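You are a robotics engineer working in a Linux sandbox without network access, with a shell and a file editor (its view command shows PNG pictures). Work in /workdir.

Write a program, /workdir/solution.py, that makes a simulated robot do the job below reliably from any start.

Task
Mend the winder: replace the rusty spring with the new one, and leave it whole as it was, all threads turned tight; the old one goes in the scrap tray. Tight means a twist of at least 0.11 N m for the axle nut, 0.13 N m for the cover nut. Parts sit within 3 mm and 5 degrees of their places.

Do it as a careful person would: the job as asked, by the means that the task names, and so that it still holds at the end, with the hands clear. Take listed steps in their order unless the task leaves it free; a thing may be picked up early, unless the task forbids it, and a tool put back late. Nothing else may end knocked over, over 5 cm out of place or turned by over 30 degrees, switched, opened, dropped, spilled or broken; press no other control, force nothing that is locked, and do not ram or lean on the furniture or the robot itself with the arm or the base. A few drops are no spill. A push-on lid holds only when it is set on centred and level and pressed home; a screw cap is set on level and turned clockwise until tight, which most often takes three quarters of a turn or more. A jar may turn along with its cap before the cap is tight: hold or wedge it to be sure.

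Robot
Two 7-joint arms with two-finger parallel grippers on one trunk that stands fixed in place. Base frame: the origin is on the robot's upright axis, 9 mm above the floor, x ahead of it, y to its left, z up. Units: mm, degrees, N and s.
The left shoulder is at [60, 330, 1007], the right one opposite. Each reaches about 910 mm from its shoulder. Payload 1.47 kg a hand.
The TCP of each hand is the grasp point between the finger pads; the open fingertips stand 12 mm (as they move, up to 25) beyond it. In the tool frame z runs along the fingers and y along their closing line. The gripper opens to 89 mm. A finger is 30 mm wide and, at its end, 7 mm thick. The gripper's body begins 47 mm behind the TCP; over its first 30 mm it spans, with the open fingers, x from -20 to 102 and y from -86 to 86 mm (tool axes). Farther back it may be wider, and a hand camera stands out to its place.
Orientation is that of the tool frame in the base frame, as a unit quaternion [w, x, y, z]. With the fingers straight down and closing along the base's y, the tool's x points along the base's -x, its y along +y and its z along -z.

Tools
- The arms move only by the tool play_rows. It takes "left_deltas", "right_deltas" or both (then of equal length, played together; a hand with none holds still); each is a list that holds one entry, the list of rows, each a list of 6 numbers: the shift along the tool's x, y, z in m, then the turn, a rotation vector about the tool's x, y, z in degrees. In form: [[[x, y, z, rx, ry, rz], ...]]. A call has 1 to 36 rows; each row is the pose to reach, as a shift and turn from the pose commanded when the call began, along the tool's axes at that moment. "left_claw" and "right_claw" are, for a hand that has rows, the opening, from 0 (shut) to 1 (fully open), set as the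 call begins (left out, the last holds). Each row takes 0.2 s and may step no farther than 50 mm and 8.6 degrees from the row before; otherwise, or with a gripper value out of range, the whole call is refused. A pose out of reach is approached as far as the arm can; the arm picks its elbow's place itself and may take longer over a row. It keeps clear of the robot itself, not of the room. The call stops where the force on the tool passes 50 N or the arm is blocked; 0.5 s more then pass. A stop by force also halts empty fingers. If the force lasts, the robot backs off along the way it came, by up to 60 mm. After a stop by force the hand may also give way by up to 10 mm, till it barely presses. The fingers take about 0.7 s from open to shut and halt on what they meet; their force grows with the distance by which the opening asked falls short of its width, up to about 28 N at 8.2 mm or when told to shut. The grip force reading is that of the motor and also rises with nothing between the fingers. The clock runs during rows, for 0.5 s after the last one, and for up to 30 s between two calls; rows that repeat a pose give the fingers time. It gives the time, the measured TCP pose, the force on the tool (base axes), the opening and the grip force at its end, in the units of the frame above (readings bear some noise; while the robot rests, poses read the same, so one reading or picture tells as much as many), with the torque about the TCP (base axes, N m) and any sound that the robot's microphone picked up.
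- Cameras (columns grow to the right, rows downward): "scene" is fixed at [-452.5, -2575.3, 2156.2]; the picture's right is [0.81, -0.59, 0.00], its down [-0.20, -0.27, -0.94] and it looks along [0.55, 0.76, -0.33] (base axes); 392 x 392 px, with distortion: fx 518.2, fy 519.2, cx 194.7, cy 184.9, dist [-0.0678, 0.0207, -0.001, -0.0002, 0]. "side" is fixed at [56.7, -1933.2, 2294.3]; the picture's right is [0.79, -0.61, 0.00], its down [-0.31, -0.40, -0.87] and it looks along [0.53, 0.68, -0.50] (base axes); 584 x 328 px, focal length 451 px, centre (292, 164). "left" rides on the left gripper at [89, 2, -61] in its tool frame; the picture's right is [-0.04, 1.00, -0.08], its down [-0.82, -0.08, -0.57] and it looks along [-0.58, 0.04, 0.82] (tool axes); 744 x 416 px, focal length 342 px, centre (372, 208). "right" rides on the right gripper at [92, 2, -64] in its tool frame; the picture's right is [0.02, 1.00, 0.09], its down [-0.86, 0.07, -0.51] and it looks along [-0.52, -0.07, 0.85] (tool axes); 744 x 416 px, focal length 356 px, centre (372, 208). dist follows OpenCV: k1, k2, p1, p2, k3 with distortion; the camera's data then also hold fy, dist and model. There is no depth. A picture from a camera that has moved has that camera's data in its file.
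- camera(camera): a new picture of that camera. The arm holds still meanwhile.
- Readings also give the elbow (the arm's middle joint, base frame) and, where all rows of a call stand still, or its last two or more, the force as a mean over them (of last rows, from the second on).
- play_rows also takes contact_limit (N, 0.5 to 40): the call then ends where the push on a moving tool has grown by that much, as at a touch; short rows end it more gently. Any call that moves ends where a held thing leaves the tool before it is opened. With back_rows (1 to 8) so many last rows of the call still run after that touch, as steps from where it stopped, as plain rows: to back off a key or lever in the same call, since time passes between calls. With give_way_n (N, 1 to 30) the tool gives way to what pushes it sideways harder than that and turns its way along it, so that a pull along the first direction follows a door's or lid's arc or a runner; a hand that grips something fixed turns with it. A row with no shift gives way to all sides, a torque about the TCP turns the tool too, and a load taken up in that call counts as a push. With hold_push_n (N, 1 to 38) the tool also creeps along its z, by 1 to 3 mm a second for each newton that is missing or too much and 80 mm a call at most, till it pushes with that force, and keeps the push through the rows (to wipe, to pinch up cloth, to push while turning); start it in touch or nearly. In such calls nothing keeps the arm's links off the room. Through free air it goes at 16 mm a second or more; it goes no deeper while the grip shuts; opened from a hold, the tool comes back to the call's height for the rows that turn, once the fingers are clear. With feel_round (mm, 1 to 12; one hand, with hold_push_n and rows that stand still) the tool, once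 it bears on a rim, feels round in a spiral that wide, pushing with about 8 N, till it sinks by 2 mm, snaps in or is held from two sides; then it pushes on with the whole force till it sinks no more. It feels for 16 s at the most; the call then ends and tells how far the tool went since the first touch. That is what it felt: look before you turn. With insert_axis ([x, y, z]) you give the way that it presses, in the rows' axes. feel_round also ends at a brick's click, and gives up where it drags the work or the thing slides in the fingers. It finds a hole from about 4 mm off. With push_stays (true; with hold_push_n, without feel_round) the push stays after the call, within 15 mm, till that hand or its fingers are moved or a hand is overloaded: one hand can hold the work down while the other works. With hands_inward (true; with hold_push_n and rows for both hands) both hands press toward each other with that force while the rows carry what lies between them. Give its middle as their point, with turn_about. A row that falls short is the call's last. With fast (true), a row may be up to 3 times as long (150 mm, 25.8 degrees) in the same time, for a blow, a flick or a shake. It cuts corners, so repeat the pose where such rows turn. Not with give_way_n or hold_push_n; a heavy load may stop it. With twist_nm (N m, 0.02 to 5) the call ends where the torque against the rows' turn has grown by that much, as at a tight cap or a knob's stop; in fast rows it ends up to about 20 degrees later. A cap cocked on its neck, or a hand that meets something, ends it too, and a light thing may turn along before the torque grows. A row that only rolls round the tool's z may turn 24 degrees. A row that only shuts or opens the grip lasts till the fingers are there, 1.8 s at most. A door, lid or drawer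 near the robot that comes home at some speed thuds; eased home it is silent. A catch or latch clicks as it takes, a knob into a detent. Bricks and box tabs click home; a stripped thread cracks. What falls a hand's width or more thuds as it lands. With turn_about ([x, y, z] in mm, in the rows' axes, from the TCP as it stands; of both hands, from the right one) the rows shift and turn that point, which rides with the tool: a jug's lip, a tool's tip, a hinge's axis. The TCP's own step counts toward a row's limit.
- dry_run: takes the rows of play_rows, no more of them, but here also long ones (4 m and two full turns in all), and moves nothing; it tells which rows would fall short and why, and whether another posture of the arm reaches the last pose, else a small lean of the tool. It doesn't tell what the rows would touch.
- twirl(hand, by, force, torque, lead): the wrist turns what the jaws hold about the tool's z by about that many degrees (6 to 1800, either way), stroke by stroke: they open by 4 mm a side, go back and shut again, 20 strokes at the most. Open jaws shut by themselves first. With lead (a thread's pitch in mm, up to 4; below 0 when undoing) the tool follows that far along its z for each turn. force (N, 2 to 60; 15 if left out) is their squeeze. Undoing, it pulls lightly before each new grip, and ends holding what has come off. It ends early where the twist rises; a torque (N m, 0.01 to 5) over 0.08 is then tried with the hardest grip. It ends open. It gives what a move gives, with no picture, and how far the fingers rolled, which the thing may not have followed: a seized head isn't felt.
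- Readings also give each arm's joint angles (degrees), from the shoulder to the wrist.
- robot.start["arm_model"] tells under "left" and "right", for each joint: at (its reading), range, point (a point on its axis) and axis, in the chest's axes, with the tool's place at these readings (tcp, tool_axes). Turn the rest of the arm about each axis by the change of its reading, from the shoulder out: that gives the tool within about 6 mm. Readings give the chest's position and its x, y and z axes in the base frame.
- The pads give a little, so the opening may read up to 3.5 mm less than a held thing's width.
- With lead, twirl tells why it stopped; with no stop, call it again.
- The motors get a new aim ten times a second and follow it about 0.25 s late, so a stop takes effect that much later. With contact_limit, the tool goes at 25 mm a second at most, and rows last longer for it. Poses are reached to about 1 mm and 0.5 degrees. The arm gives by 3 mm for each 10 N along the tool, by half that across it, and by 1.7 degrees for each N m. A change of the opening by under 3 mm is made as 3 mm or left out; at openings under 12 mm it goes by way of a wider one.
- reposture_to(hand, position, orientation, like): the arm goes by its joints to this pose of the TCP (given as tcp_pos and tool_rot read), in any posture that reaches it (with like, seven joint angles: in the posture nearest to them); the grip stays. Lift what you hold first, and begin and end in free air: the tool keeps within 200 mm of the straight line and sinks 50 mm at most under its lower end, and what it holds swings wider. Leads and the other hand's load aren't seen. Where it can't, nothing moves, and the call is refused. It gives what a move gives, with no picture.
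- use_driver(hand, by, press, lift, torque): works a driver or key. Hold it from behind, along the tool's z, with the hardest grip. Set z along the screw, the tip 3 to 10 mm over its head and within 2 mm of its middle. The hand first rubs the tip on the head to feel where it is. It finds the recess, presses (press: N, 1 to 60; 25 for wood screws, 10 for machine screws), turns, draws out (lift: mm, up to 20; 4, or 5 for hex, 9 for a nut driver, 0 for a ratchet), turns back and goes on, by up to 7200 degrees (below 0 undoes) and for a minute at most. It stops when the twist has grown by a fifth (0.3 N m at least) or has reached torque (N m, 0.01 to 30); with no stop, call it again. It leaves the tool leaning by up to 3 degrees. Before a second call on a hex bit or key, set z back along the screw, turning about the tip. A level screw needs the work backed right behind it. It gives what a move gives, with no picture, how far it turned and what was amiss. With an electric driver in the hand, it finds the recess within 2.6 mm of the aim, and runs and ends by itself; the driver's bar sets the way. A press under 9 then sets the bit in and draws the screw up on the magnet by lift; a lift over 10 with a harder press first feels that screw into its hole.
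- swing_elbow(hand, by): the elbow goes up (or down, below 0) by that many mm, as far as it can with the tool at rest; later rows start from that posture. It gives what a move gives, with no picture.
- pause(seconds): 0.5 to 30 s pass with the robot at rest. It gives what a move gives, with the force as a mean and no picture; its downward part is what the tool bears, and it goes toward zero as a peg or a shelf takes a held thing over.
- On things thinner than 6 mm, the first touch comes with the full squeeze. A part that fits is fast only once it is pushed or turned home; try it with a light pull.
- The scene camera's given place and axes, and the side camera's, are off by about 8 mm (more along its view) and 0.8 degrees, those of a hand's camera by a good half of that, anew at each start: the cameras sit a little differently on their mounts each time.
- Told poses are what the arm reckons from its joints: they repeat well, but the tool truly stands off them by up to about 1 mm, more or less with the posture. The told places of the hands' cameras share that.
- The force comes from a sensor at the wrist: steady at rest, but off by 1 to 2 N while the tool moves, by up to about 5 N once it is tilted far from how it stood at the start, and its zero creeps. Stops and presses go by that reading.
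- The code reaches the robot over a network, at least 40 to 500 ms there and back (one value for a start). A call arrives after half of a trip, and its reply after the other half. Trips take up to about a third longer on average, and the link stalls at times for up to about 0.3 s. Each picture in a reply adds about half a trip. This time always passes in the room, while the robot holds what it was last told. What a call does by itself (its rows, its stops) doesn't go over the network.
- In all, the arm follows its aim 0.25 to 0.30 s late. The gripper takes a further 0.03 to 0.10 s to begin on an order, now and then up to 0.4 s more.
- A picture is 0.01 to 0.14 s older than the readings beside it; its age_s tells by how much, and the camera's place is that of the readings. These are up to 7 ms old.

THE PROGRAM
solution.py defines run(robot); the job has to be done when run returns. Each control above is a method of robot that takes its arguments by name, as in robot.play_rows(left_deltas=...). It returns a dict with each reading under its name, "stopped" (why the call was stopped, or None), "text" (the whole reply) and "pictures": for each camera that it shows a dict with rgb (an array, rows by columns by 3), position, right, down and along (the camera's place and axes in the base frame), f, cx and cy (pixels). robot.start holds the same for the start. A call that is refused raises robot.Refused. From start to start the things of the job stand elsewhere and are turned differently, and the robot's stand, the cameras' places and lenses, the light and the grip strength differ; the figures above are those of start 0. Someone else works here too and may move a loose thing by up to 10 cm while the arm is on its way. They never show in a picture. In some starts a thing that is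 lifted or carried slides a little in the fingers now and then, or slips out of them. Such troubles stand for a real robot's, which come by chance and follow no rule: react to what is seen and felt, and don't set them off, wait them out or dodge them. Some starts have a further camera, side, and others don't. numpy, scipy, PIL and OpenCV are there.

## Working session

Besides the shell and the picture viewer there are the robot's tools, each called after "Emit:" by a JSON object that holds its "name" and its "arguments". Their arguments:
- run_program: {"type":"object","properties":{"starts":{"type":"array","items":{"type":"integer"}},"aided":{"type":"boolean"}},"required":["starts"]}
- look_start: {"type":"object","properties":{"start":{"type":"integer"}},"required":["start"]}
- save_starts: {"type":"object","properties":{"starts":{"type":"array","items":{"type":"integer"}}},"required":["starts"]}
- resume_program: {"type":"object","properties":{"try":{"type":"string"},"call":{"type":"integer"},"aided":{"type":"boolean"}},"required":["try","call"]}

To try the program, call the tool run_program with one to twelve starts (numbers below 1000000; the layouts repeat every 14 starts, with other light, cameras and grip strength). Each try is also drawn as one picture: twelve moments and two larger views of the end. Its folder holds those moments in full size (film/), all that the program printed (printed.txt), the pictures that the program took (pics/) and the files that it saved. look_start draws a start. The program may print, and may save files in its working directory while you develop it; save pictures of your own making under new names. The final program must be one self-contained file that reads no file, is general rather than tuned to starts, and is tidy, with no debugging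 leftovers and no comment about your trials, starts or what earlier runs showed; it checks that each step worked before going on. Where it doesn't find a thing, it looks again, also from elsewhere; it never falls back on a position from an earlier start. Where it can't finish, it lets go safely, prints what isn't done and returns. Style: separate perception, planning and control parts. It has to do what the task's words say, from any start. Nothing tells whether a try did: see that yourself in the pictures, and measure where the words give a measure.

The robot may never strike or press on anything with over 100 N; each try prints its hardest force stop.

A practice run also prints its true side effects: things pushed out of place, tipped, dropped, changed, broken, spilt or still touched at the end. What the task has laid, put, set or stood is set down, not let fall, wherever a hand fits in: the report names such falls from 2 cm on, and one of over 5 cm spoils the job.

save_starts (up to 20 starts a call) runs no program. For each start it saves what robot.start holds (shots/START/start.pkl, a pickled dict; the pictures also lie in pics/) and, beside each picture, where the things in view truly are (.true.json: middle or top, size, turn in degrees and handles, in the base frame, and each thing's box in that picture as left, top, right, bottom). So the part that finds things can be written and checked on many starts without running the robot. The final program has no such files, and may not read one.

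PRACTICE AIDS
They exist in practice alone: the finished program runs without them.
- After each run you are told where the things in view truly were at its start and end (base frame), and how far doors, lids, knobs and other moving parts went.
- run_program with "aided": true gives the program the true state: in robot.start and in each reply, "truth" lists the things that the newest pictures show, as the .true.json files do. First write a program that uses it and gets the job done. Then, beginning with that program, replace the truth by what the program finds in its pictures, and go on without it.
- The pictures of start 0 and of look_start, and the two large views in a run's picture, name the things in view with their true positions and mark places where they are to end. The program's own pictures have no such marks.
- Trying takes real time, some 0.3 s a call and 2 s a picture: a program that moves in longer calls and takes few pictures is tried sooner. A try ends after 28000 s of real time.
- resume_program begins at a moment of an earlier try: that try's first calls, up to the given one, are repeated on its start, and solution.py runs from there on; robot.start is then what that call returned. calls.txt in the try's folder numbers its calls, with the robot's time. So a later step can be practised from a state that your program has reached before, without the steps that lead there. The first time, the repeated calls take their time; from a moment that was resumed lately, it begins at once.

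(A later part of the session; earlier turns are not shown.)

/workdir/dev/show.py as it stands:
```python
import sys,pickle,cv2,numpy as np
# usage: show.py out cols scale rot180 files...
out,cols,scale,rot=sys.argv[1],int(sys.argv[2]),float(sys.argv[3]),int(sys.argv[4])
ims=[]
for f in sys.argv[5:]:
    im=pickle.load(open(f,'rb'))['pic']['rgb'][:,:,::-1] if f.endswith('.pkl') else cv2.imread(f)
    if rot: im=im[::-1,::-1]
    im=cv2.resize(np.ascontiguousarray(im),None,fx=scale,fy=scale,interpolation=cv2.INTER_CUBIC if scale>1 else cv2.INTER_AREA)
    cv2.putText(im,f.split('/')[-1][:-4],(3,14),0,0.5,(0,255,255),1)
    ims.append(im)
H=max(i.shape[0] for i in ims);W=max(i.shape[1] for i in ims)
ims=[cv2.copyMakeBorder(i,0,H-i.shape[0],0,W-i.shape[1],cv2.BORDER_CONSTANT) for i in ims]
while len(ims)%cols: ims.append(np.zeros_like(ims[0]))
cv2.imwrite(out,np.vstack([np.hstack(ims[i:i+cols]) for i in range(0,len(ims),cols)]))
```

Emit:
{"name": "run_program", "arguments": {"starts": [9,0,3,13], "aided": true}}

```text
start 9: the program crashed; ended at 206 s after 102 calls; force stops 0; side effects: winder housing tipped; winder housing was pushed out of place; picture: runs/008_start9/film.png
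truly, at the start (base frame, mm): new spring middle [624.0, 75.0, 752.0], turned -121.0 degrees; winder cover middle [745.0, 123.0, 784.0], turned -83.0 degrees; cover nut middle [697.0, 180.0, 792.0], turned 61.0 degrees; cover nut middle [793.0, 66.0, 791.0], turned 52.0 degrees; winder scrap top [744.0, -140.0, 750.0], turned 168.0 degrees; winder work board middle [705.0, 118.0, 743.0], turned -83.0 degrees; winder housing middle [745.0, 123.0, 771.0], turned -83.0 degrees
truly, at the end (base frame, mm): new spring middle [624.0, 75.0, 752.0], turned -121.0 degrees; winder cover middle [657.0, 195.0, 767.0], turned -84.0 degrees; cover nut middle [601.0, 216.0, 752.0], turned 40.0 degrees; cover nut middle [622.0, 130.0, 756.0], turned 129.0 degrees; winder scrap top [744.0, -140.0, 750.0], turned 168.0 degrees; winder housing middle [656.0, 196.0, 780.0], turned -84.0 degrees; winder work board middle [705.0, 118.0, 743.0], turned -83.0 degrees; shutter winder leaflet middle [1028.0, 114.0, 864.0], turned -78.0 degrees; scrap tray middle [744.0, -140.0, 758.0], turned 168.0 degrees
an, tilt: [-6.5, 42.2]
    winder cover [657.0, 195.0, 767.0] [150.0, 108.0, 43.0] yaw -84.0 tilt 180 [746.0, 789.0]
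    cover nut [601.0, 216.0, 752.0] [20.0, 20.0, 12.0] yaw 40.0 tilt 0 [746.0, 758.0]
    cover nut [622.0, 130.0, 756.0] [20.0, 20.0, 12.0] yaw 129.0 tilt 180 [749.0, 762.0]
move [668.  340.2 808. ] -> [668.2 339.8 808.2] gap 0.0 g 22.6 F [ 0.2 -0.7  0.3] T [0.13 0.04 0.  ] t 195.8  head pan, tilt: [-6.5, 42.2]
move [668.  340.2 788. ] -> [667.7 339.8 788. ] gap 0.0 g 21.7 F [ 0.3 -0.3 -0.1] T [0.06 0.06 0.01] t 197.9  head pan, tilt: [-6.5, 42.2]
move [668.  340.2 788. ] -> [667.7 339.8 788.1] gap 55.2 g 0.0 F [ 0.4  0.1 -0.2] T [0.   0.06 0.01] t 199.2  head pan, tilt: [-6.5, 42.2]
move [668.  340.2 858. ] -> [667.5 339.7 858.1] gap 55.2 g 0.1 F [ 0.2 -0.6  0. ] T [0.11 0.03 0.  ] t 200.4  head pan, tilt: [-6.5, 42.2]
move [745. 123. 911.] -> [744.4 123.6 910.9] gap 88.8 g 0.0 F [ 0.4 -0.9 -0.4] T [0.16 0.   0.  ] t 202.3  head pan, tilt: [-6.5, 42.2]
    new spring [624.0, 75.0, 752.0] [52.0, 49.0, 12.0] yaw -121.0 tilt 0 [746.0, 758.0]
    winder cover [657.0, 195.0, 767.0] [150.0, 108.0, 43.0] yaw -84.0 tilt 180 [746.0, 789.0]
    cover nut [601.0, 216.0, 752.0] [20.0, 20.0, 12.0] yaw 40.0 tilt 0 [746.0, 758.0]
    cover nut [622.0, 130.0, 756.0] [20.0, 20.0, 12.0] yaw 129.0 tilt 180 [749.0, 762.0]
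    winder scrap None [89.0, 89.0] yaw 168.0 tilt None None
    winder housing [656.0, 196.0, 780.0] [150.0, 108.0, 50.0] yaw -84.0 tilt 180 [754.0, 806.0]
    winder work board [705.0, 118.0, 743.0] [660.0, 320.0, 24.0] yaw -83.0 tilt 0 [731.0, 755.0]
    shutter winder leaflet [1028.0, 114.0, 864.0] [420.0, 193.0, 265.0] yaw -78.0 tilt 0 [731.0, 996.0]
    scrap tray [744.0, -140.0, 758.0] [95.0, 95.0, 24.0] yaw 168.0 tilt 0 [746.0, 770.0]
move [732.  146.6 856. ] -> [731.8 146.1 856. ] gap 88.8 g 0.1 F [ 0.9 -0.7  0.7] T [ 0.13  0.14 -0.02] t 203.9  head pan, tilt: [-6.5, 42.2]
move [742.  147.8 846. ] -> [741.7 148.2 844.3] gap 88.8 g 0.1 F [ 0.2 -0.7 -0.4] T [ 0.11  0.03 -0.01] t 205.7  head pan, tilt: [-6.5, 42.2]
Traceback (most recent call last):
  File "solution.py", line 171, in run
    ax=[t for t in L.tr if 'axle' in t['name']][0]
       ~~~~~~~~~~~~~~~~~~~~~~~~~~~~~~~~~~~~~~~~^^^
IndexError: list index out of range

start 0: the program crashed; ended at 206 s after 102 calls; force stops 0; side effects: winder housing tipped; winder housing was pushed out of place; picture: runs/008_start0/film.png
truly, at the start (base frame, mm): new spring middle [815.0, -34.0, 742.0], turned -58.0 degrees; winder cover middle [734.0, 125.0, 773.0], turned -88.0 degrees; cover nut middle [691.0, 186.0, 781.0], turned -88.0 degrees; cover nut middle [776.0, 64.0, 781.0], turned 180.0 degrees; winder scrap top [733.0, -119.0, 740.0], turned 111.0 degrees; winder work board middle [694.0, 124.0, 733.0], turned -88.0 degrees; winder housing middle [734.0, 125.0, 761.0], turned -88.0 degrees; scrap tray middle [733.0, -119.0, 748.0], turned 111.0 degrees
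truly, at the end (base frame, mm): new spring middle [814.0, -35.0, 742.0], turned -58.0 degrees; winder cover middle [648.0, 237.0, 757.0], turned -107.0 degrees; cover nut middle [590.0, 190.0, 745.0], turned 90.0 degrees; winder scrap top [732.0, -119.0, 740.0], turned 111.0 degrees; winder work board middle [693.0, 124.0, 733.0], turned -89.0 degrees; winder housing middle [647.0, 237.0, 769.0], turned -107.0 degrees; shutter winder leaflet middle [1007.0, 113.0, 853.0], turned -89.0 degrees; scrap tray middle [732.0, -119.0, 748.0], turned 111.0 degrees
9.0, 769.0] [150.0, 108.0, 50.0] yaw -106.0 tilt 180 [744.0, 795.0]
    shutter winder leaflet [1007.0, 113.0, 853.0] [420.0, 193.0, 265.0] yaw -89.0 tilt 0 [721.0, 986.0]
    scrap tray [732.0, -119.0, 748.0] [95.0, 95.0, 24.0] yaw 111.0 tilt 0 [736.0, 760.0]
move [676.2 348.1 848. ] -> [676.9 349.5 850.2] gap 0.0 g 21.5 F [-0.5 -0.2  0.1] T [ 0.03 -0.07  0.01] t 193.0  
    winder cover [648.0, 239.0, 757.0] [150.0, 108.0, 43.0] yaw -106.0 tilt 180 [736.0, 779.0]
    cover nut [599.0, 230.0, 742.0] [20.0, 20.0, 12.0] yaw -107.0 tilt 0 [736.0, 748.0]
move [676.2 348.1 798. ] -> [678.5 349.9 800.7] gap 0.0 g 21.5 F [-0.2  0.1  0.2] T [-0.04 -0.02  0.  ] t 194.4  
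move [676.2 348.1 778. ] -> [677.9 349.7 779.8] gap 0.0 g 21.6 F [-0.4  0.   0.5] T [ 0.   -0.06  0.01] t 196.7  
move [676.2 348.1 778. ] -> [678.  350.1 780. ] gap 55.5 g 0.0 F [-0.1  0.6  0.4] T [ 0.03 -0.05  0.01] t 198.1  
move [676.2 348.1 848. ] -> [677.1 349.4 849.9] gap 55.5 g 0.1 F [-0.2 -0.1 -0.1] T [ 0.   -0.01  0.  ] t 199.4  
move [734. 125. 901.] -> [734.7 127.4 902.5] gap 88.5 g 0.0 F [-0.5 -0.1  0.5] T [ 0.01 -0.02  0.02] t 202.1  
    new spring [814.0, -35.0, 742.0] [52.0, 49.0, 12.0] yaw -58.0 tilt 0 [736.0, 748.0]
    winder cover [648.0, 237.0, 757.0] [150.0, 108.0, 43.0] yaw -107.0 tilt 180 [736.0, 779.0]
    cover nut [599.0, 230.0, 742.0] [20.0, 20.0, 12.0] yaw -107.0 tilt 0 [736.0, 748.0]
    winder scrap None [89.0, 89.0] yaw 111.0 tilt None None
    winder work board [693.0, 124.0, 733.0] [660.0, 320.0, 24.0] yaw -89.0 tilt 0 [721.0, 745.0]
    winder housing [647.0, 237.0, 769.0] [150.0, 108.0, 50.0] yaw -107.0 tilt 180 [744.0, 795.0]
    shutter winder leaflet [1007.0, 113.0, 853.0] [420.0, 193.0, 265.0] yaw -89.0 tilt 0 [721.0, 986.0]
    scrap tray [732.0, -119.0, 748.0] [95.0, 95.0, 24.0] yaw 111.0 tilt 0 [736.0, 760.0]
move [723.1 149.6 846. ] -> [723.9 151.3 847.8] gap 88.5 g 0.1 F [-0.5  0.   0.4] T [ 0.   -0.04  0.01] t 204.5  
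move [733.1 150.  836. ] -> [734.1 150.8 838.5] gap 88.8 g 0.4 F [-0.4  0.1  0.8] T [-0.02 -0.06 -0.01] t 206.1  
Traceback (most recent call last):
  File "solution.py", line 171, in run
    ax=[t for t in L.tr if 'axle' in t['name']][0]
       ~~~~~~~~~~~~~~~~~~~~~~~~~~~~~~~~~~~~~~~~^^^
IndexError: list index out of range

start 3: the program ran to its end; ended at 259 s after 132 calls; force stops 1, the hardest at 50 N; side effects: none; picture: runs/008_start3/film.png
truly, at the start (base frame, mm): new spring middle [640.0, 1.0, 759.0], turned 97.0 degrees; winder cover middle [736.0, 146.0, 791.0], turned -92.0 degrees; cover nut middle [697.0, 209.0, 799.0], turned 32.0 degrees; winder scrap top [819.0, -114.0, 757.0], turned 152.0 degrees; winder work board middle [696.0, 147.0, 750.0], turned -92.0 degrees; winder housing middle [736.0, 145.0, 778.0], turned -92.0 degrees; scrap tray middle [819.0, -114.0, 765.0], turned 152.0 degrees
truly, at the end (base frame, mm): new spring middle [640.0, 1.0, 759.0], turned 97.0 degrees; strap reel middle [737.0, 167.0, 782.0], turned -92.0 degrees; guide roller middle [704.0, 97.0, 769.0], turned -89.0 degrees; guide roller middle [736.0, 96.0, 769.0], turned -99.0 degrees; winder cover middle [693.0, 351.0, 774.0], turned -92.0 degrees; axle nut middle [650.0, 279.0, 781.0], turned 107.0 degrees; cover nut middle [610.0, 260.0, 759.0], turned 21.0 degrees; cover nut middle [613.0, 211.0, 759.0], turned -80.0 degrees; winder scrap top [819.0, -114.0, 757.0], turned 152.0 degrees; winder housing middle [736.0, 146.0, 778.0], turned -92.0 degrees; winder work board middle [696.0, 147.0, 750.0], turned -92.0 degrees; shutter winder leaflet middle [1000.0, 130.0, 870.0], turned -92.0 degrees; scrap tray middle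 [819.0, -114.0, 765.0], turned 152.0 degrees
 winder leaflet [1000.0, 130.0, 870.0] [420.0, 193.0, 265.0] yaw -92.0 tilt 0 [738.0, 1003.0]
    scrap tray [819.0, -114.0, 765.0] [95.0, 95.0, 24.0] yaw 152.0 tilt 0 [753.0, 777.0]
move [650.6 279.1 845.6] -> [651.  278.3 845.5] gap 23.6 g 27.8 F [ 0.4 -0.1 -0.1] T [0.02 0.07 0.02] t 251.4  
move [650.6 279.1 788. ] -> [651.5 279.3 801. ] gap 22.3 g 28.2 F [ 0.1 -0.3  1. ] T [0.01 0.01 0.  ] t 252.5 stopped in row 2 (left hand): the force on the tool passed its limit at 50 N (the readings stops so far: 1, the hardest at 50 N
move [650.6 279.1 770. ] -> [651.7 279.5 800.9] gap 22.3 g 27.7 F [0.  0.1 0.8] T [0.   0.02 0.  ] t 253.5 stopped in row 2 (left hand): the force on the tool changed by as much as was asked; the c stops so far: 1, the hardest at 50 N
move [651.7 279.5 800.9] -> [651.7 279.6 800.8] gap 34.4 g 0.1 F [0.6 0.  0.2] T [0.   0.09 0.  ] t 254.5  stops so far: 1, the hardest at 50 N
move [651.7 279.5 870.9] -> [652.2 280.6 871.4] gap 34.4 g 0.1 F [0.3 0.1 0.2] T [0.   0.04 0.01] t 256.3  stops so far: 1, the hardest at 50 N
move [726.9 171.3 863. ] -> [727.3 172.1 863.3] gap 88.7 g 0.1 F [ 0.7  0.4 -0.2] T [-0.06  0.09 -0.04] t 257.8  stops so far: 1, the hardest at 50 N
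    new spring [640.0, 1.0, 759.0] [52.0, 49.0, 12.0] yaw 97.0 tilt 0 [753.0, 765.0]
    strap reel [737.0, 167.0, 782.0] [92.0, 92.0, 26.0] yaw -92.0 tilt 0 [769.0, 795.0]
    guide roller [704.0, 97.0, 769.0] [14.0, 14.0, 24.0] yaw -89.0 tilt 0 [757.0, 781.0]
    guide roller [736.0, 96.0, 769.0] [14.0, 14.0, 24.0] yaw -99.0 tilt 0 [757.0, 781.0]
    winder cover [693.0, 351.0, 774.0] [150.0, 108.0, 43.0] yaw -92.0 tilt 0 [753.0, 796.0]
    axle nut [650.0, 279.0, 781.0] [24.0, 24.0, 11.0] yaw 107.0 tilt 0 [776.0, 787.0]
    cover nut [610.0, 260.0, 759.0] [20.0, 20.0, 12.0] yaw 21.0 tilt 0 [753.0, 765.0]
    cover nut [613.0, 211.0, 759.0] [20.0, 20.0, 12.0] yaw -80.0 tilt 0 [753.0, 765.0]
    winder scrap None [89.0, 89.0] yaw 152.0 tilt None None
    winder housing [736.0, 146.0, 778.0] [150.0, 108.0, 50.0] yaw -92.0 tilt 0 [753.0, 803.0]
    winder work board [696.0, 147.0, 750.0] [660.0, 320.0, 24.0] yaw -92.0 tilt 0 [738.0, 762.0]
    shutter winder leaflet [1000.0, 130.0, 870.0] [420.0, 193.0, 265.0] yaw -92.0 tilt 0 [738.0, 1003.0]
    scrap tray [819.0, -114.0, 765.0] [95.0, 95.0, 24.0] yaw 152.0 tilt 0 [753.0, 777.0]
move [696.9 172.4 838. ] -> [697.4 172.9 840.1] gap 88.7 g 0.1 F [ 0.3 -0.1  1.2] T [0.   0.02 0.01] t 259.3  stops so far: 1, the hardest at 50 N

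start 13: the program ran to its end; ended at 258 s after 132 calls; force stops 0; side effects: none; picture: runs/008_start13/film.png
truly, at the start (base frame, mm): new spring middle [662.0, -58.0, 746.0], turned 169.0 degrees; winder cover middle [715.0, 73.0, 778.0], turned -93.0 degrees; cover nut middle [677.0, 137.0, 786.0], turned -109.0 degrees; cover nut middle [753.0, 9.0, 787.0], turned -128.0 degrees; winder scrap top [713.0, -182.0, 744.0], turned 50.0 degrees; winder work board middle [675.0, 75.0, 737.0], turned -93.0 degrees; scrap tray middle [713.0, -182.0, 752.0], turned 50.0 degrees; winder housing middle [715.0, 73.0, 765.0], turned -93.0 degrees
truly, at the end (base frame, mm): new spring middle [662.0, -58.0, 746.0], turned 169.0 degrees; strap reel middle [716.0, 95.0, 769.0], turned -94.0 degrees; guide roller middle [682.0, 24.0, 756.0], turned -95.0 degrees; guide roller middle [714.0, 23.0, 756.0], turned -94.0 degrees; winder cover middle [681.0, 280.0, 762.0], turned -94.0 degrees; axle nut middle [635.0, 211.0, 769.0], turned -155.0 degrees; cover nut middle [591.0, 191.0, 746.0], turned -155.0 degrees; cover nut middle [595.0, 138.0, 746.0], turned -88.0 degrees; winder scrap top [713.0, -182.0, 744.0], turned 50.0 degrees; winder housing middle [715.0, 73.0, 765.0], turned -93.0 degrees; winder work board middle [675.0, 75.0, 737.0], turned -93.0 degrees; scrap tray middle [713.0, -182.0, 752.0], turned 50.0 degrees; shutter winder leaflet middle [1010.0, -43.0, 858.0], turned -87.0 degrees
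 yaw -155.0 tilt 0 [740.0, 752.0]
    cover nut [595.0, 138.0, 746.0] [20.0, 20.0, 12.0] yaw -88.0 tilt 0 [740.0, 752.0]
    winder scrap None [89.0, 89.0] yaw 50.0 tilt None None
    winder housing [715.0, 73.0, 765.0] [150.0, 108.0, 50.0] yaw -93.0 tilt 0 [740.0, 790.0]
    winder work board [675.0, 75.0, 737.0] [660.0, 320.0, 24.0] yaw -93.0 tilt 0 [725.0, 749.0]
    scrap tray [713.0, -182.0, 752.0] [95.0, 95.0, 24.0] yaw 50.0 tilt 0 [740.0, 764.0]
    shutter winder leaflet [1010.0, -43.0, 858.0] [420.0, 193.0, 265.0] yaw -87.0 tilt 0 [725.0, 991.0]
move [631.9 207.5 831.6] -> [630.8 207.4 831.5] gap 24.0 g 28.0 F [ 0.  -0.1  0. ] T [0.   0.01 0.  ] t 250.0  
move [631.9 207.5 775. ] -> [635.1 208.  787.9] gap 23.6 g 28.1 F [-3.6  0.5 18. ] T [0.24 0.15 0.06] t 251.0  
move [631.9 207.5 757. ] -> [635.2 208.1 788.1] gap 23.6 g 27.5 F [-0.6 -0.4  0.9] T [ 0.07 -0.02  0.02] t 252.0 stopped in row 2 (left hand): the force on the tool changed by as much as was asked; the c 
move [635.2 208.1 788.1] -> [635.3 207.9 787.5] gap 33.7 g 0.1 F [-0.4 -0.9  1.2] T [ 0.07 -0.01  0.02] t 253.0  
move [635.2 208.1 858.1] -> [635.6 207.1 858.3] gap 33.7 g 0.0 F [ 0.  -0.5  0. ] T [0.07 0.   0.01] t 254.7  
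move [706.3  98.5 850. ] -> [706.7  98.9 850.1] gap 88.7 g 0.0 F [ 0.7 -0.2 -0.4] T [0.02 0.08 0.02] t 256.1  
    new spring [662.0, -58.0, 746.0] [52.0, 49.0, 12.0] yaw 169.0 tilt 0 [740.0, 752.0]
    strap reel [716.0, 95.0, 769.0] [92.0, 92.0, 26.0] yaw -94.0 tilt 0 [756.0, 782.0]
    guide roller [682.0, 24.0, 756.0] [14.0, 14.0, 24.0] yaw -95.0 tilt 0 [744.0, 768.0]
    guide roller [714.0, 23.0, 756.0] [14.0, 14.0, 24.0] yaw -94.0 tilt 0 [744.0, 768.0]
    winder cover [681.0, 280.0, 762.0] [150.0, 108.0, 43.0] yaw -94.0 tilt 0 [740.0, 783.0]
    cover nut [591.0, 191.0, 746.0] [20.0, 20.0, 12.0] yaw -155.0 tilt 0 [740.0, 752.0]
    cover nut [595.0, 138.0, 746.0] [20.0, 20.0, 12.0] yaw -88.0 tilt 0 [740.0, 752.0]
    winder scrap None [89.0, 89.0] yaw 50.0 tilt None None
    winder housing [715.0, 73.0, 765.0] [150.0, 108.0, 50.0] yaw -93.0 tilt 0 [740.0, 790.0]
    winder work board [675.0, 75.0, 737.0] [660.0, 320.0, 24.0] yaw -93.0 tilt 0 [725.0, 749.0]
    scrap tray [713.0, -182.0, 752.0] [95.0, 95.0, 24.0] yaw 50.0 tilt 0 [740.0, 764.0]
    shutter winder leaflet [1010.0, -43.0, 858.0] [420.0, 193.0, 265.0] yaw -87.0 tilt 0 [725.0, 991.0]
move [676.4 100.1 825. ] -> [676.9 100.  825.3] gap 88.7 g 0.0 F [-0.3 -0.3 -0.1] T [ 0.02 -0.04  0.  ] t 257.8
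```

```bash
cd /workdir; ls -ld --time-style=full-iso runs/008*
```

```text
drwxr-xr-x 4 agent agent 4096 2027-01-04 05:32:54.691342427 +0000 runs/008_start0
drwxr-xr-x 4 agent agent 4096 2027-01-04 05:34:29.011345874 +0000 runs/008_start13
drwxr-xr-x 4 agent agent 4096 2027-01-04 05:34:17.259345445 +0000 runs/008_start3
drwxr-xr-x 4 agent agent 4096 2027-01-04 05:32:43.523342019 +0000 runs/008_start9
```

```bash
cd /workdir; for s in 0 9 3; do echo == $s; grep -v '^    [nswg][ehtcui][wurnaid][ tdal]' runs/008_start$s/printed.txt | sed 's/head pan.*//; s/stopped in row/STOP/' | cut -c1-135 | sed -n '7,37p' | grep -v "^turn -\|20.0, 20.0, 12.0.*xx"; done | head -90; R=runs/008_start3; python3 dev/show.py view/b.png 2 1 0 $R/c1.pkl $R/c2.pkl $R/i0.pkl $R/i1.pkl $R/i2.pkl $R/a2.pkl $R/j1.pkl $R/j2.pkl
```

```text
== 0
turn 320 yaw 147.4 [691. 186. 803.] -> [691.1 186.1 803.7] gap 20.1 g 28.3 F [-0.4  0.8  0.7] T [ 0.    0.02 -0.01] t 13.3  
turn 320 yaw 147.3 [691.  186.  803.7] -> [691.  186.3 804.2] gap 20.1 g 28.3 F [-0.4  0.3  0.1] T [ 0.01 -0.01  0.02] t 20.8  
turn 320 yaw 147.3 [691.  186.  806.6] -> [690.9 185.9 807.6] gap 18.9 g 27.3 F [0.2 0.  2.5] T [-0.05 -0.08  0.  ] t 58.6  
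move [691.  186.  806.6] -> [690.9 186.  806.5] gap 20.1 g 28.0 F [-0.2  0.1 -0.1] T [-0.02 -0.03  0.01] t 61.5  
move [691.  186.  810.6] -> [691.  185.8 810.6] gap 20.1 g 27.9 F [-0.3  0.   0. ] T [-0.01 -0.04  0.01] t 62.8  
move [691.  186.  822.6] -> [690.4 185.8 822.9] gap 20.1 g 27.9 F [-0.3  0.3  0.1] T [-0.04 -0.05  0.  ] t 64.2  
    cover nut [690.0, 186.0, 802.0] [20.0, 20.0, 12.0] yaw -9.0 tilt 0 [796.0, 808.0]
    cover nut [777.0, 65.0, 781.0] [20.0, 20.0, 12.0] yaw 180.0 tilt 0 [775.0, 787.0]
move [600.2 230.4 822.6] -> [599.9 230.7 822.4] gap 20.1 g 28.0 F [-0.1  0.1  0.1] T [-0.03 -0.02  0.01] t 66.4  
move [600.2 230.4 771. ] -> [600.5 230.4 771.6] gap 20.1 g 27.9 F [-0.3  0.   0.4] T [-0.01 -0.03  0.01] t 67.5  
move [600.2 230.4 753. ] -> [600.7 230.4 762.6] gap 20.1 g 28.2 F [-0.1  0.2  0.5] T [-0.03 -0.02  0.01] t 69.2 STOP 5 (left hand): the
move [600.7 230.4 762.6] -> [600.7 230.4 762.6] gap 29.7 g 0.2 F [-0.2  0.2  0.3] T [-0.04 -0.02  0.01] t 70.4  
move [600.7 230.4 832.6] -> [600.1 230.2 831.9] gap 29.7 g 0.0 F [-0.4  0.1 -0.4] T [-0.02 -0.04  0.01] t 71.5  
move [771.6  65.6 840.9] -> [770.4  64.7 840.3] gap 30.0 g 0.1 F [-0.2  0.1  0. ] T [-0.02 -0.02  0.  ] t 73.6  
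move [774.4  68.4 825.9] -> [773.5  66.8 826.1] gap 30.0 g 0.0 F [-0.4 -0.4  0.5] T [ 0.06 -0.01  0.03] t 74.9  
move [774.4  68.4 805.9] -> [773.9  67.6 805.3] gap 30.0 g 0.1 F [-0.2  0.1  0.3] T [ 0.   -0.02  0.02] t 76.5  
turn 100 yaw 29.4 [771.9  61.7 806.1] -> [772.7  61.6 806.7] gap 18.3 g 28.4 F [1.8 0.7 1.1] T [-0.16 -0.15  0.01] t 78.5  
turn 100 yaw 29.1 [771.9  61.7 806.4] -> [772.   61.1 806.7] gap 18.9 g 28.3 F [ 2.4 -0.1  1.1] T [-0.02  0.02  0.02] t 82.6  
turn 100 yaw 29.7 [771.9  61.7 809.9] -> [772.3  61.5 811. ] gap 18.9 g 27.4 F [1.2 1.4 1.9] T [-0.15  0.01 -0.01] t 164.3  
move [771.6  65.6 809.9] -> [771.   64.9 808.9] gap 18.9 g 27.4 F [0.1 2.5 0.3] T [ 0.01 -0.04  0.03] t 167.8  
move [771.6  65.6 813.9] -> [770.5  65.2 810. ] gap 18.9 g 27.9 F [ 2.5  1.3 -2.8] T [ 0.07 -0.14  0.05] t 169.1  
move [771.6  65.6 825.9] -> [770.   65.  811.3] gap 18.9 g 27.7 F [ 0.2  1.6 -0.3] T [0.05 0.07 0.02] t 170.4 STOP 3 (left hand): the f
    cover nut [599.0, 230.0, 742.0] [20.0, 20.0, 12.0] yaw -107.0 tilt 0 [736.0, 748.0]
    cover nut [775.0, 64.0, 787.0] [20.0, 20.0, 12.0] yaw 49.0 tilt 2 [781.0, 794.0]
move [770.   65.  821.3] -> [768.4  65.3 815.3] gap 18.9 g 28.0 F [-0.4  2.8 -5.2] T [ 0.05 -0.1   0.05] t 171.7  
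== 9
turn 320 yaw 147.0 [697. 180. 813.] -> [696.7 179.7 813. ] gap 19.6 g 28.2 F [-0.6  0.5  0.2] T [0.06 0.06 0.03] t 13.2  
turn 320 yaw 146.8 [697.  180.  813.7] -> [697.1 180.  814. ] gap 19.2 g 27.7 F [-0.1 -0.4  0. ] T [-0.09  0.03  0.03] t 21.1  
turn 320 yaw 146.8 [697.  180.  816.6] -> [697.1 180.4 817. ] gap 19.6 g 28.0 F [ 0.  -0.2  0.3] T [0.   0.01 0.01] t 58.9  
move [697.  180.  816.6] -> [697.1 180.5 817. ] gap 19.9 g 27.3 F [ 0.3 -0.2  0.1] T [0.04 0.02 0.  ] t 61.8  
move [697.  180.  820.6] -> [696.9 180.2 820.3] gap 19.9 g 27.6 F [ 0.1 -0.3 -0.2] T [0.05 0.02 0.01] t 63.2  
move [697.  180.  832.6] -> [696.7 180.8 832.5] gap 19.9 g 27.9 F [ 0.4 -0.2  0. ] T [0.05 0.07 0.01] t 64.5  
    cover nut [696.0, 180.0, 811.0] [20.0, 20.0, 12.0] yaw 138.0 tilt 0 [805.0, 817.0]
    cover nut [793.0, 67.0, 791.0] [20.0, 20.0, 12.0] yaw 52.0 tilt 0 [785.0, 797.0]
move [602.6 216.3 832.6] -> [602.6 216.3 832.7] gap 19.9 g 28.1 F [ 0.7 -0.1 -0.2] T [0.02 0.1  0.  ] t 66.7  
move [602.6 216.3 781. ] -> [602.6 216.8 781.3] gap 19.9 g 27.6 F [0.3 0.2 0.6] T [-0.03  0.04  0.  ] t 67.9  
move [602.6 216.3 763. ] -> [602.2 215.9 772.8] gap 19.9 g 27.9 F [-0.4 -0.1  0.7] T [ 0.03 -0.04  0.  ] t 69.6 STOP 5 (left hand): the
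move [602.2 215.9 772.8] -> [602.2 215.9 772.8] gap 29.5 g 0.1 F [0.2 0.1 0.3] T [0.   0.04 0.  ] t 70.8  
move [602.2 215.9 842.8] -> [601.5 216.6 841.9] gap 29.5 g 0.0 F [ 0.2  0.1 -0.3] T [0.   0.04 0.  ] t 71.9  
move [788.6  67.6 850.9] -> [788.2  67.6 851.5] gap 30.0 g 0.0 F [ 0.3 -0.4  0.4] T [ 0.07  0.05 -0.01] t 73.9  
move [791.4  70.4 835.9] -> [791.3  70.1 836.1] gap 30.0 g 0.0 F [ 0.9 -0.2 -0.2] T [ 0.02  0.11 -0.08] t 75.4  
move [791.4  70.4 815.9] -> [791.2  70.4 816.4] gap 30.0 g 0.1 F [ 0.3 -0.4 -0.2] T [ 0.03  0.04 -0.04] t 76.9  
turn 100 yaw 30.4 [789.   63.7 816.1] -> [789.4  64.4 816.8] gap 18.8 g 27.4 F [ 0.8 -0.7  0.3] T [-0.03  0.02  0.  ] t 79.0  
turn 100 yaw 30.1 [789.   63.7 816.4] -> [789.5  64.4 817.5] gap 18.4 g 27.7 F [1.9 0.2 0.9] T [-0.01 -0.01  0.02] t 83.1  
turn 100 yaw 30.3 [789.   63.7 819.9] -> [789.2  64.  820.6] gap 18.4 g 28.1 F [ 0.  -0.6  0.7] T [-0.06  0.1   0.03] t 163.6  
move [788.6  67.6 819.9] -> [788.4  67.7 820.5] gap 18.8 g 27.8 F [ 0.6 -0.6  0.2] T [ 0.11  0.07 -0.01] t 166.3  
move [788.6  67.6 823.9] -> [788.3  68.1 822.8] gap 18.8 g 27.9 F [-0.3  0.3 -3.8] T [0.06 0.09 0.01] t 167.6  
move [788.6  67.6 835.9] -> [787.4  69.6 829.2] gap 18.8 g 27.9 F [-4.8  3.1  0. ] T [ 0.08  0.28 -0.05] t 169.1 STOP 3 (left hand): th
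    cover nut [601.0, 216.0, 752.0] [20.0, 20.0, 12.0] yaw 40.0 tilt 0 [746.0, 758.0]
    cover nut [792.0, 68.0, 804.0] [20.0, 20.0, 12.0] yaw 50.0 tilt 3 [797.0, 810.0]
move [787.4  69.6 839.2] -> [788.9  68.2 838.1] gap 18.8 g 27.5 F [ 0.4 -0.5 -2.9] T [-0.01  0.01 -0.02] t 170.6  
== 3
turn 320 yaw 149.4 [697. 209. 820.] -> [697.1 209.4 820.4] gap 18.3 g 28.3 F [-0.5  0.3  0.1] T [ 0.    0.02 -0.02] t 12.6  
turn 320 yaw 149.4 [697.  209.  820.7] -> [697.1 209.4 820.8] gap 18.9 g 27.9 F [ 0.6  0.2 -0.1] T [ 0.03  0.05 -0.02] t 19.9  
turn 320 yaw 149.1 [697.  209.  823.6] -> [696.9 209.  823.3] gap 20.1 g 27.4 F [ 0.   0.1 -0.1] T [-0.01  0.    0.01] t 56.3  
move [697.  209.  823.6] -> [696.9 209.2 823.9] gap 19.2 g 27.9 F [0.4 0.2 0.2] T [-0.03  0.06  0.  ] t 59.3  
move [697.  209.  827.6] -> [696.8 209.1 827.7] gap 19.2 g 27.9 F [ 0.   0.  -0.1] T [0.01 0.01 0.  ] t 60.5  
move [697.  209.  839.6] -> [696.5 209.1 839.5] gap 19.2 g 28.2 F [ 0.   0.2 -0.3] T [-0.04  0.01  0.  ] t 61.7  
    cover nut [697.0, 209.0, 818.0] [20.0, 20.0, 12.0] yaw 106.0 tilt 0 [812.0, 824.0]
    cover nut [774.0, 82.0, 799.0] [20.0, 20.0, 12.0] yaw 173.0 tilt 0 [793.0, 805.0]
move [609.9 260.5 839.6] -> [610.  259.8 839.4] gap 19.2 g 27.9 F [ 0.2 -0.1 -0.1] T [0.02 0.03 0.  ] t 63.4  
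move [609.9 260.5 788. ] -> [610.  259.6 788. ] gap 19.2 g 27.2 F [0.1 0.3 0. ] T [-0.05  0.02  0.01] t 64.4  
move [609.9 260.5 770. ] -> [610.7 260.4 780.1] gap 19.2 g 28.0 F [0.2 0.1 0.5] T [0.   0.04 0.  ] t 66.0 STOP 5 (left hand): the force
move [610.7 260.4 780.1] -> [610.6 260.4 780. ] gap 30.1 g 0.0 F [ 0.2  0.3 -0.1] T [-0.04  0.02  0.  ] t 67.0  
move [610.7 260.4 850.1] -> [610.  260.4 850.4] gap 30.1 g 0.0 F [ 0.2  0.2 -0.1] T [-0.03  0.03  0.01] t 68.1  
move [769.6  83.5 857.9] -> [769.8  84.3 858.9] gap 30.1 g 0.1 F [0.8 1.  0.1] T [-0.13  0.09 -0.09] t 69.9  
move [772.3  86.4 842.9] -> [771.4  87.3 842.9] gap 30.1 g 0.1 F [ 0.5  0.6 -0.2] T [-0.1   0.06 -0.05] t 71.1  
move [772.3  86.4 822.9] -> [771.9  86.9 822.6] gap 30.1 g 0.1 F [ 0.2  0.7 -0.2] T [-0.11  0.03 -0.03] t 72.5  
turn 100 yaw 31.0 [770.   79.6 823.1] -> [769.7  80.1 823. ] gap 18.9 g 27.5 F [ 3.3 -1.  -0.7] T [-0.08  0.13  0.04] t 74.6  
turn 100 yaw 31.1 [770.   79.6 823.4] -> [770.3  80.6 823.2] gap 18.3 g 27.8 F [ 2.4  1.3 -0.4] T [-0.22  0.18  0.03] t 79.2  
turn 100 yaw 31.2 [770.   79.6 826.9] -> [769.4  79.8 827.9] gap 20.1 g 27.4 F [3.  0.3 0. ] T [0.02 0.12 0.04] t 154.2  
move [769.6  83.5 826.9] -> [769.2  83.1 827.9] gap 19.2 g 28.0 F [2.3 0.7 1.8] T [-0.12  0.2  -0.08] t 156.9  
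move [769.6  83.5 830.9] -> [769.2  83.2 828.2] gap 19.2 g 27.8 F [ 4.  -0.4 -2.1] T [-0.1   0.06 -0.05] t 158.1  
move [769.6  83.5 842.9] -> [768.9  83.1 833.3] gap 18.9 g 28.0 F [ 1.2  0.9 -0.1] T [-0.12  0.14 -0.08] t 159.3 STOP 3 (left hand): th
    cover nut [610.0, 260.0, 759.0] [20.0, 20.0, 12.0] yaw 21.0 tilt 0 [753.0, 765.0]
    cover nut [773.0, 81.0, 808.0] [20.0, 20.0, 12.0] yaw -84.0 tilt 4 [801.0, 814.0]
move [768.9  83.1 843.3] -> [769.3  84.3 841.7] gap 18.9 g 27.8 F [ 1.1  0.6 -0.3] T [-0.08  0.12 -0.06] t 161.1  
```

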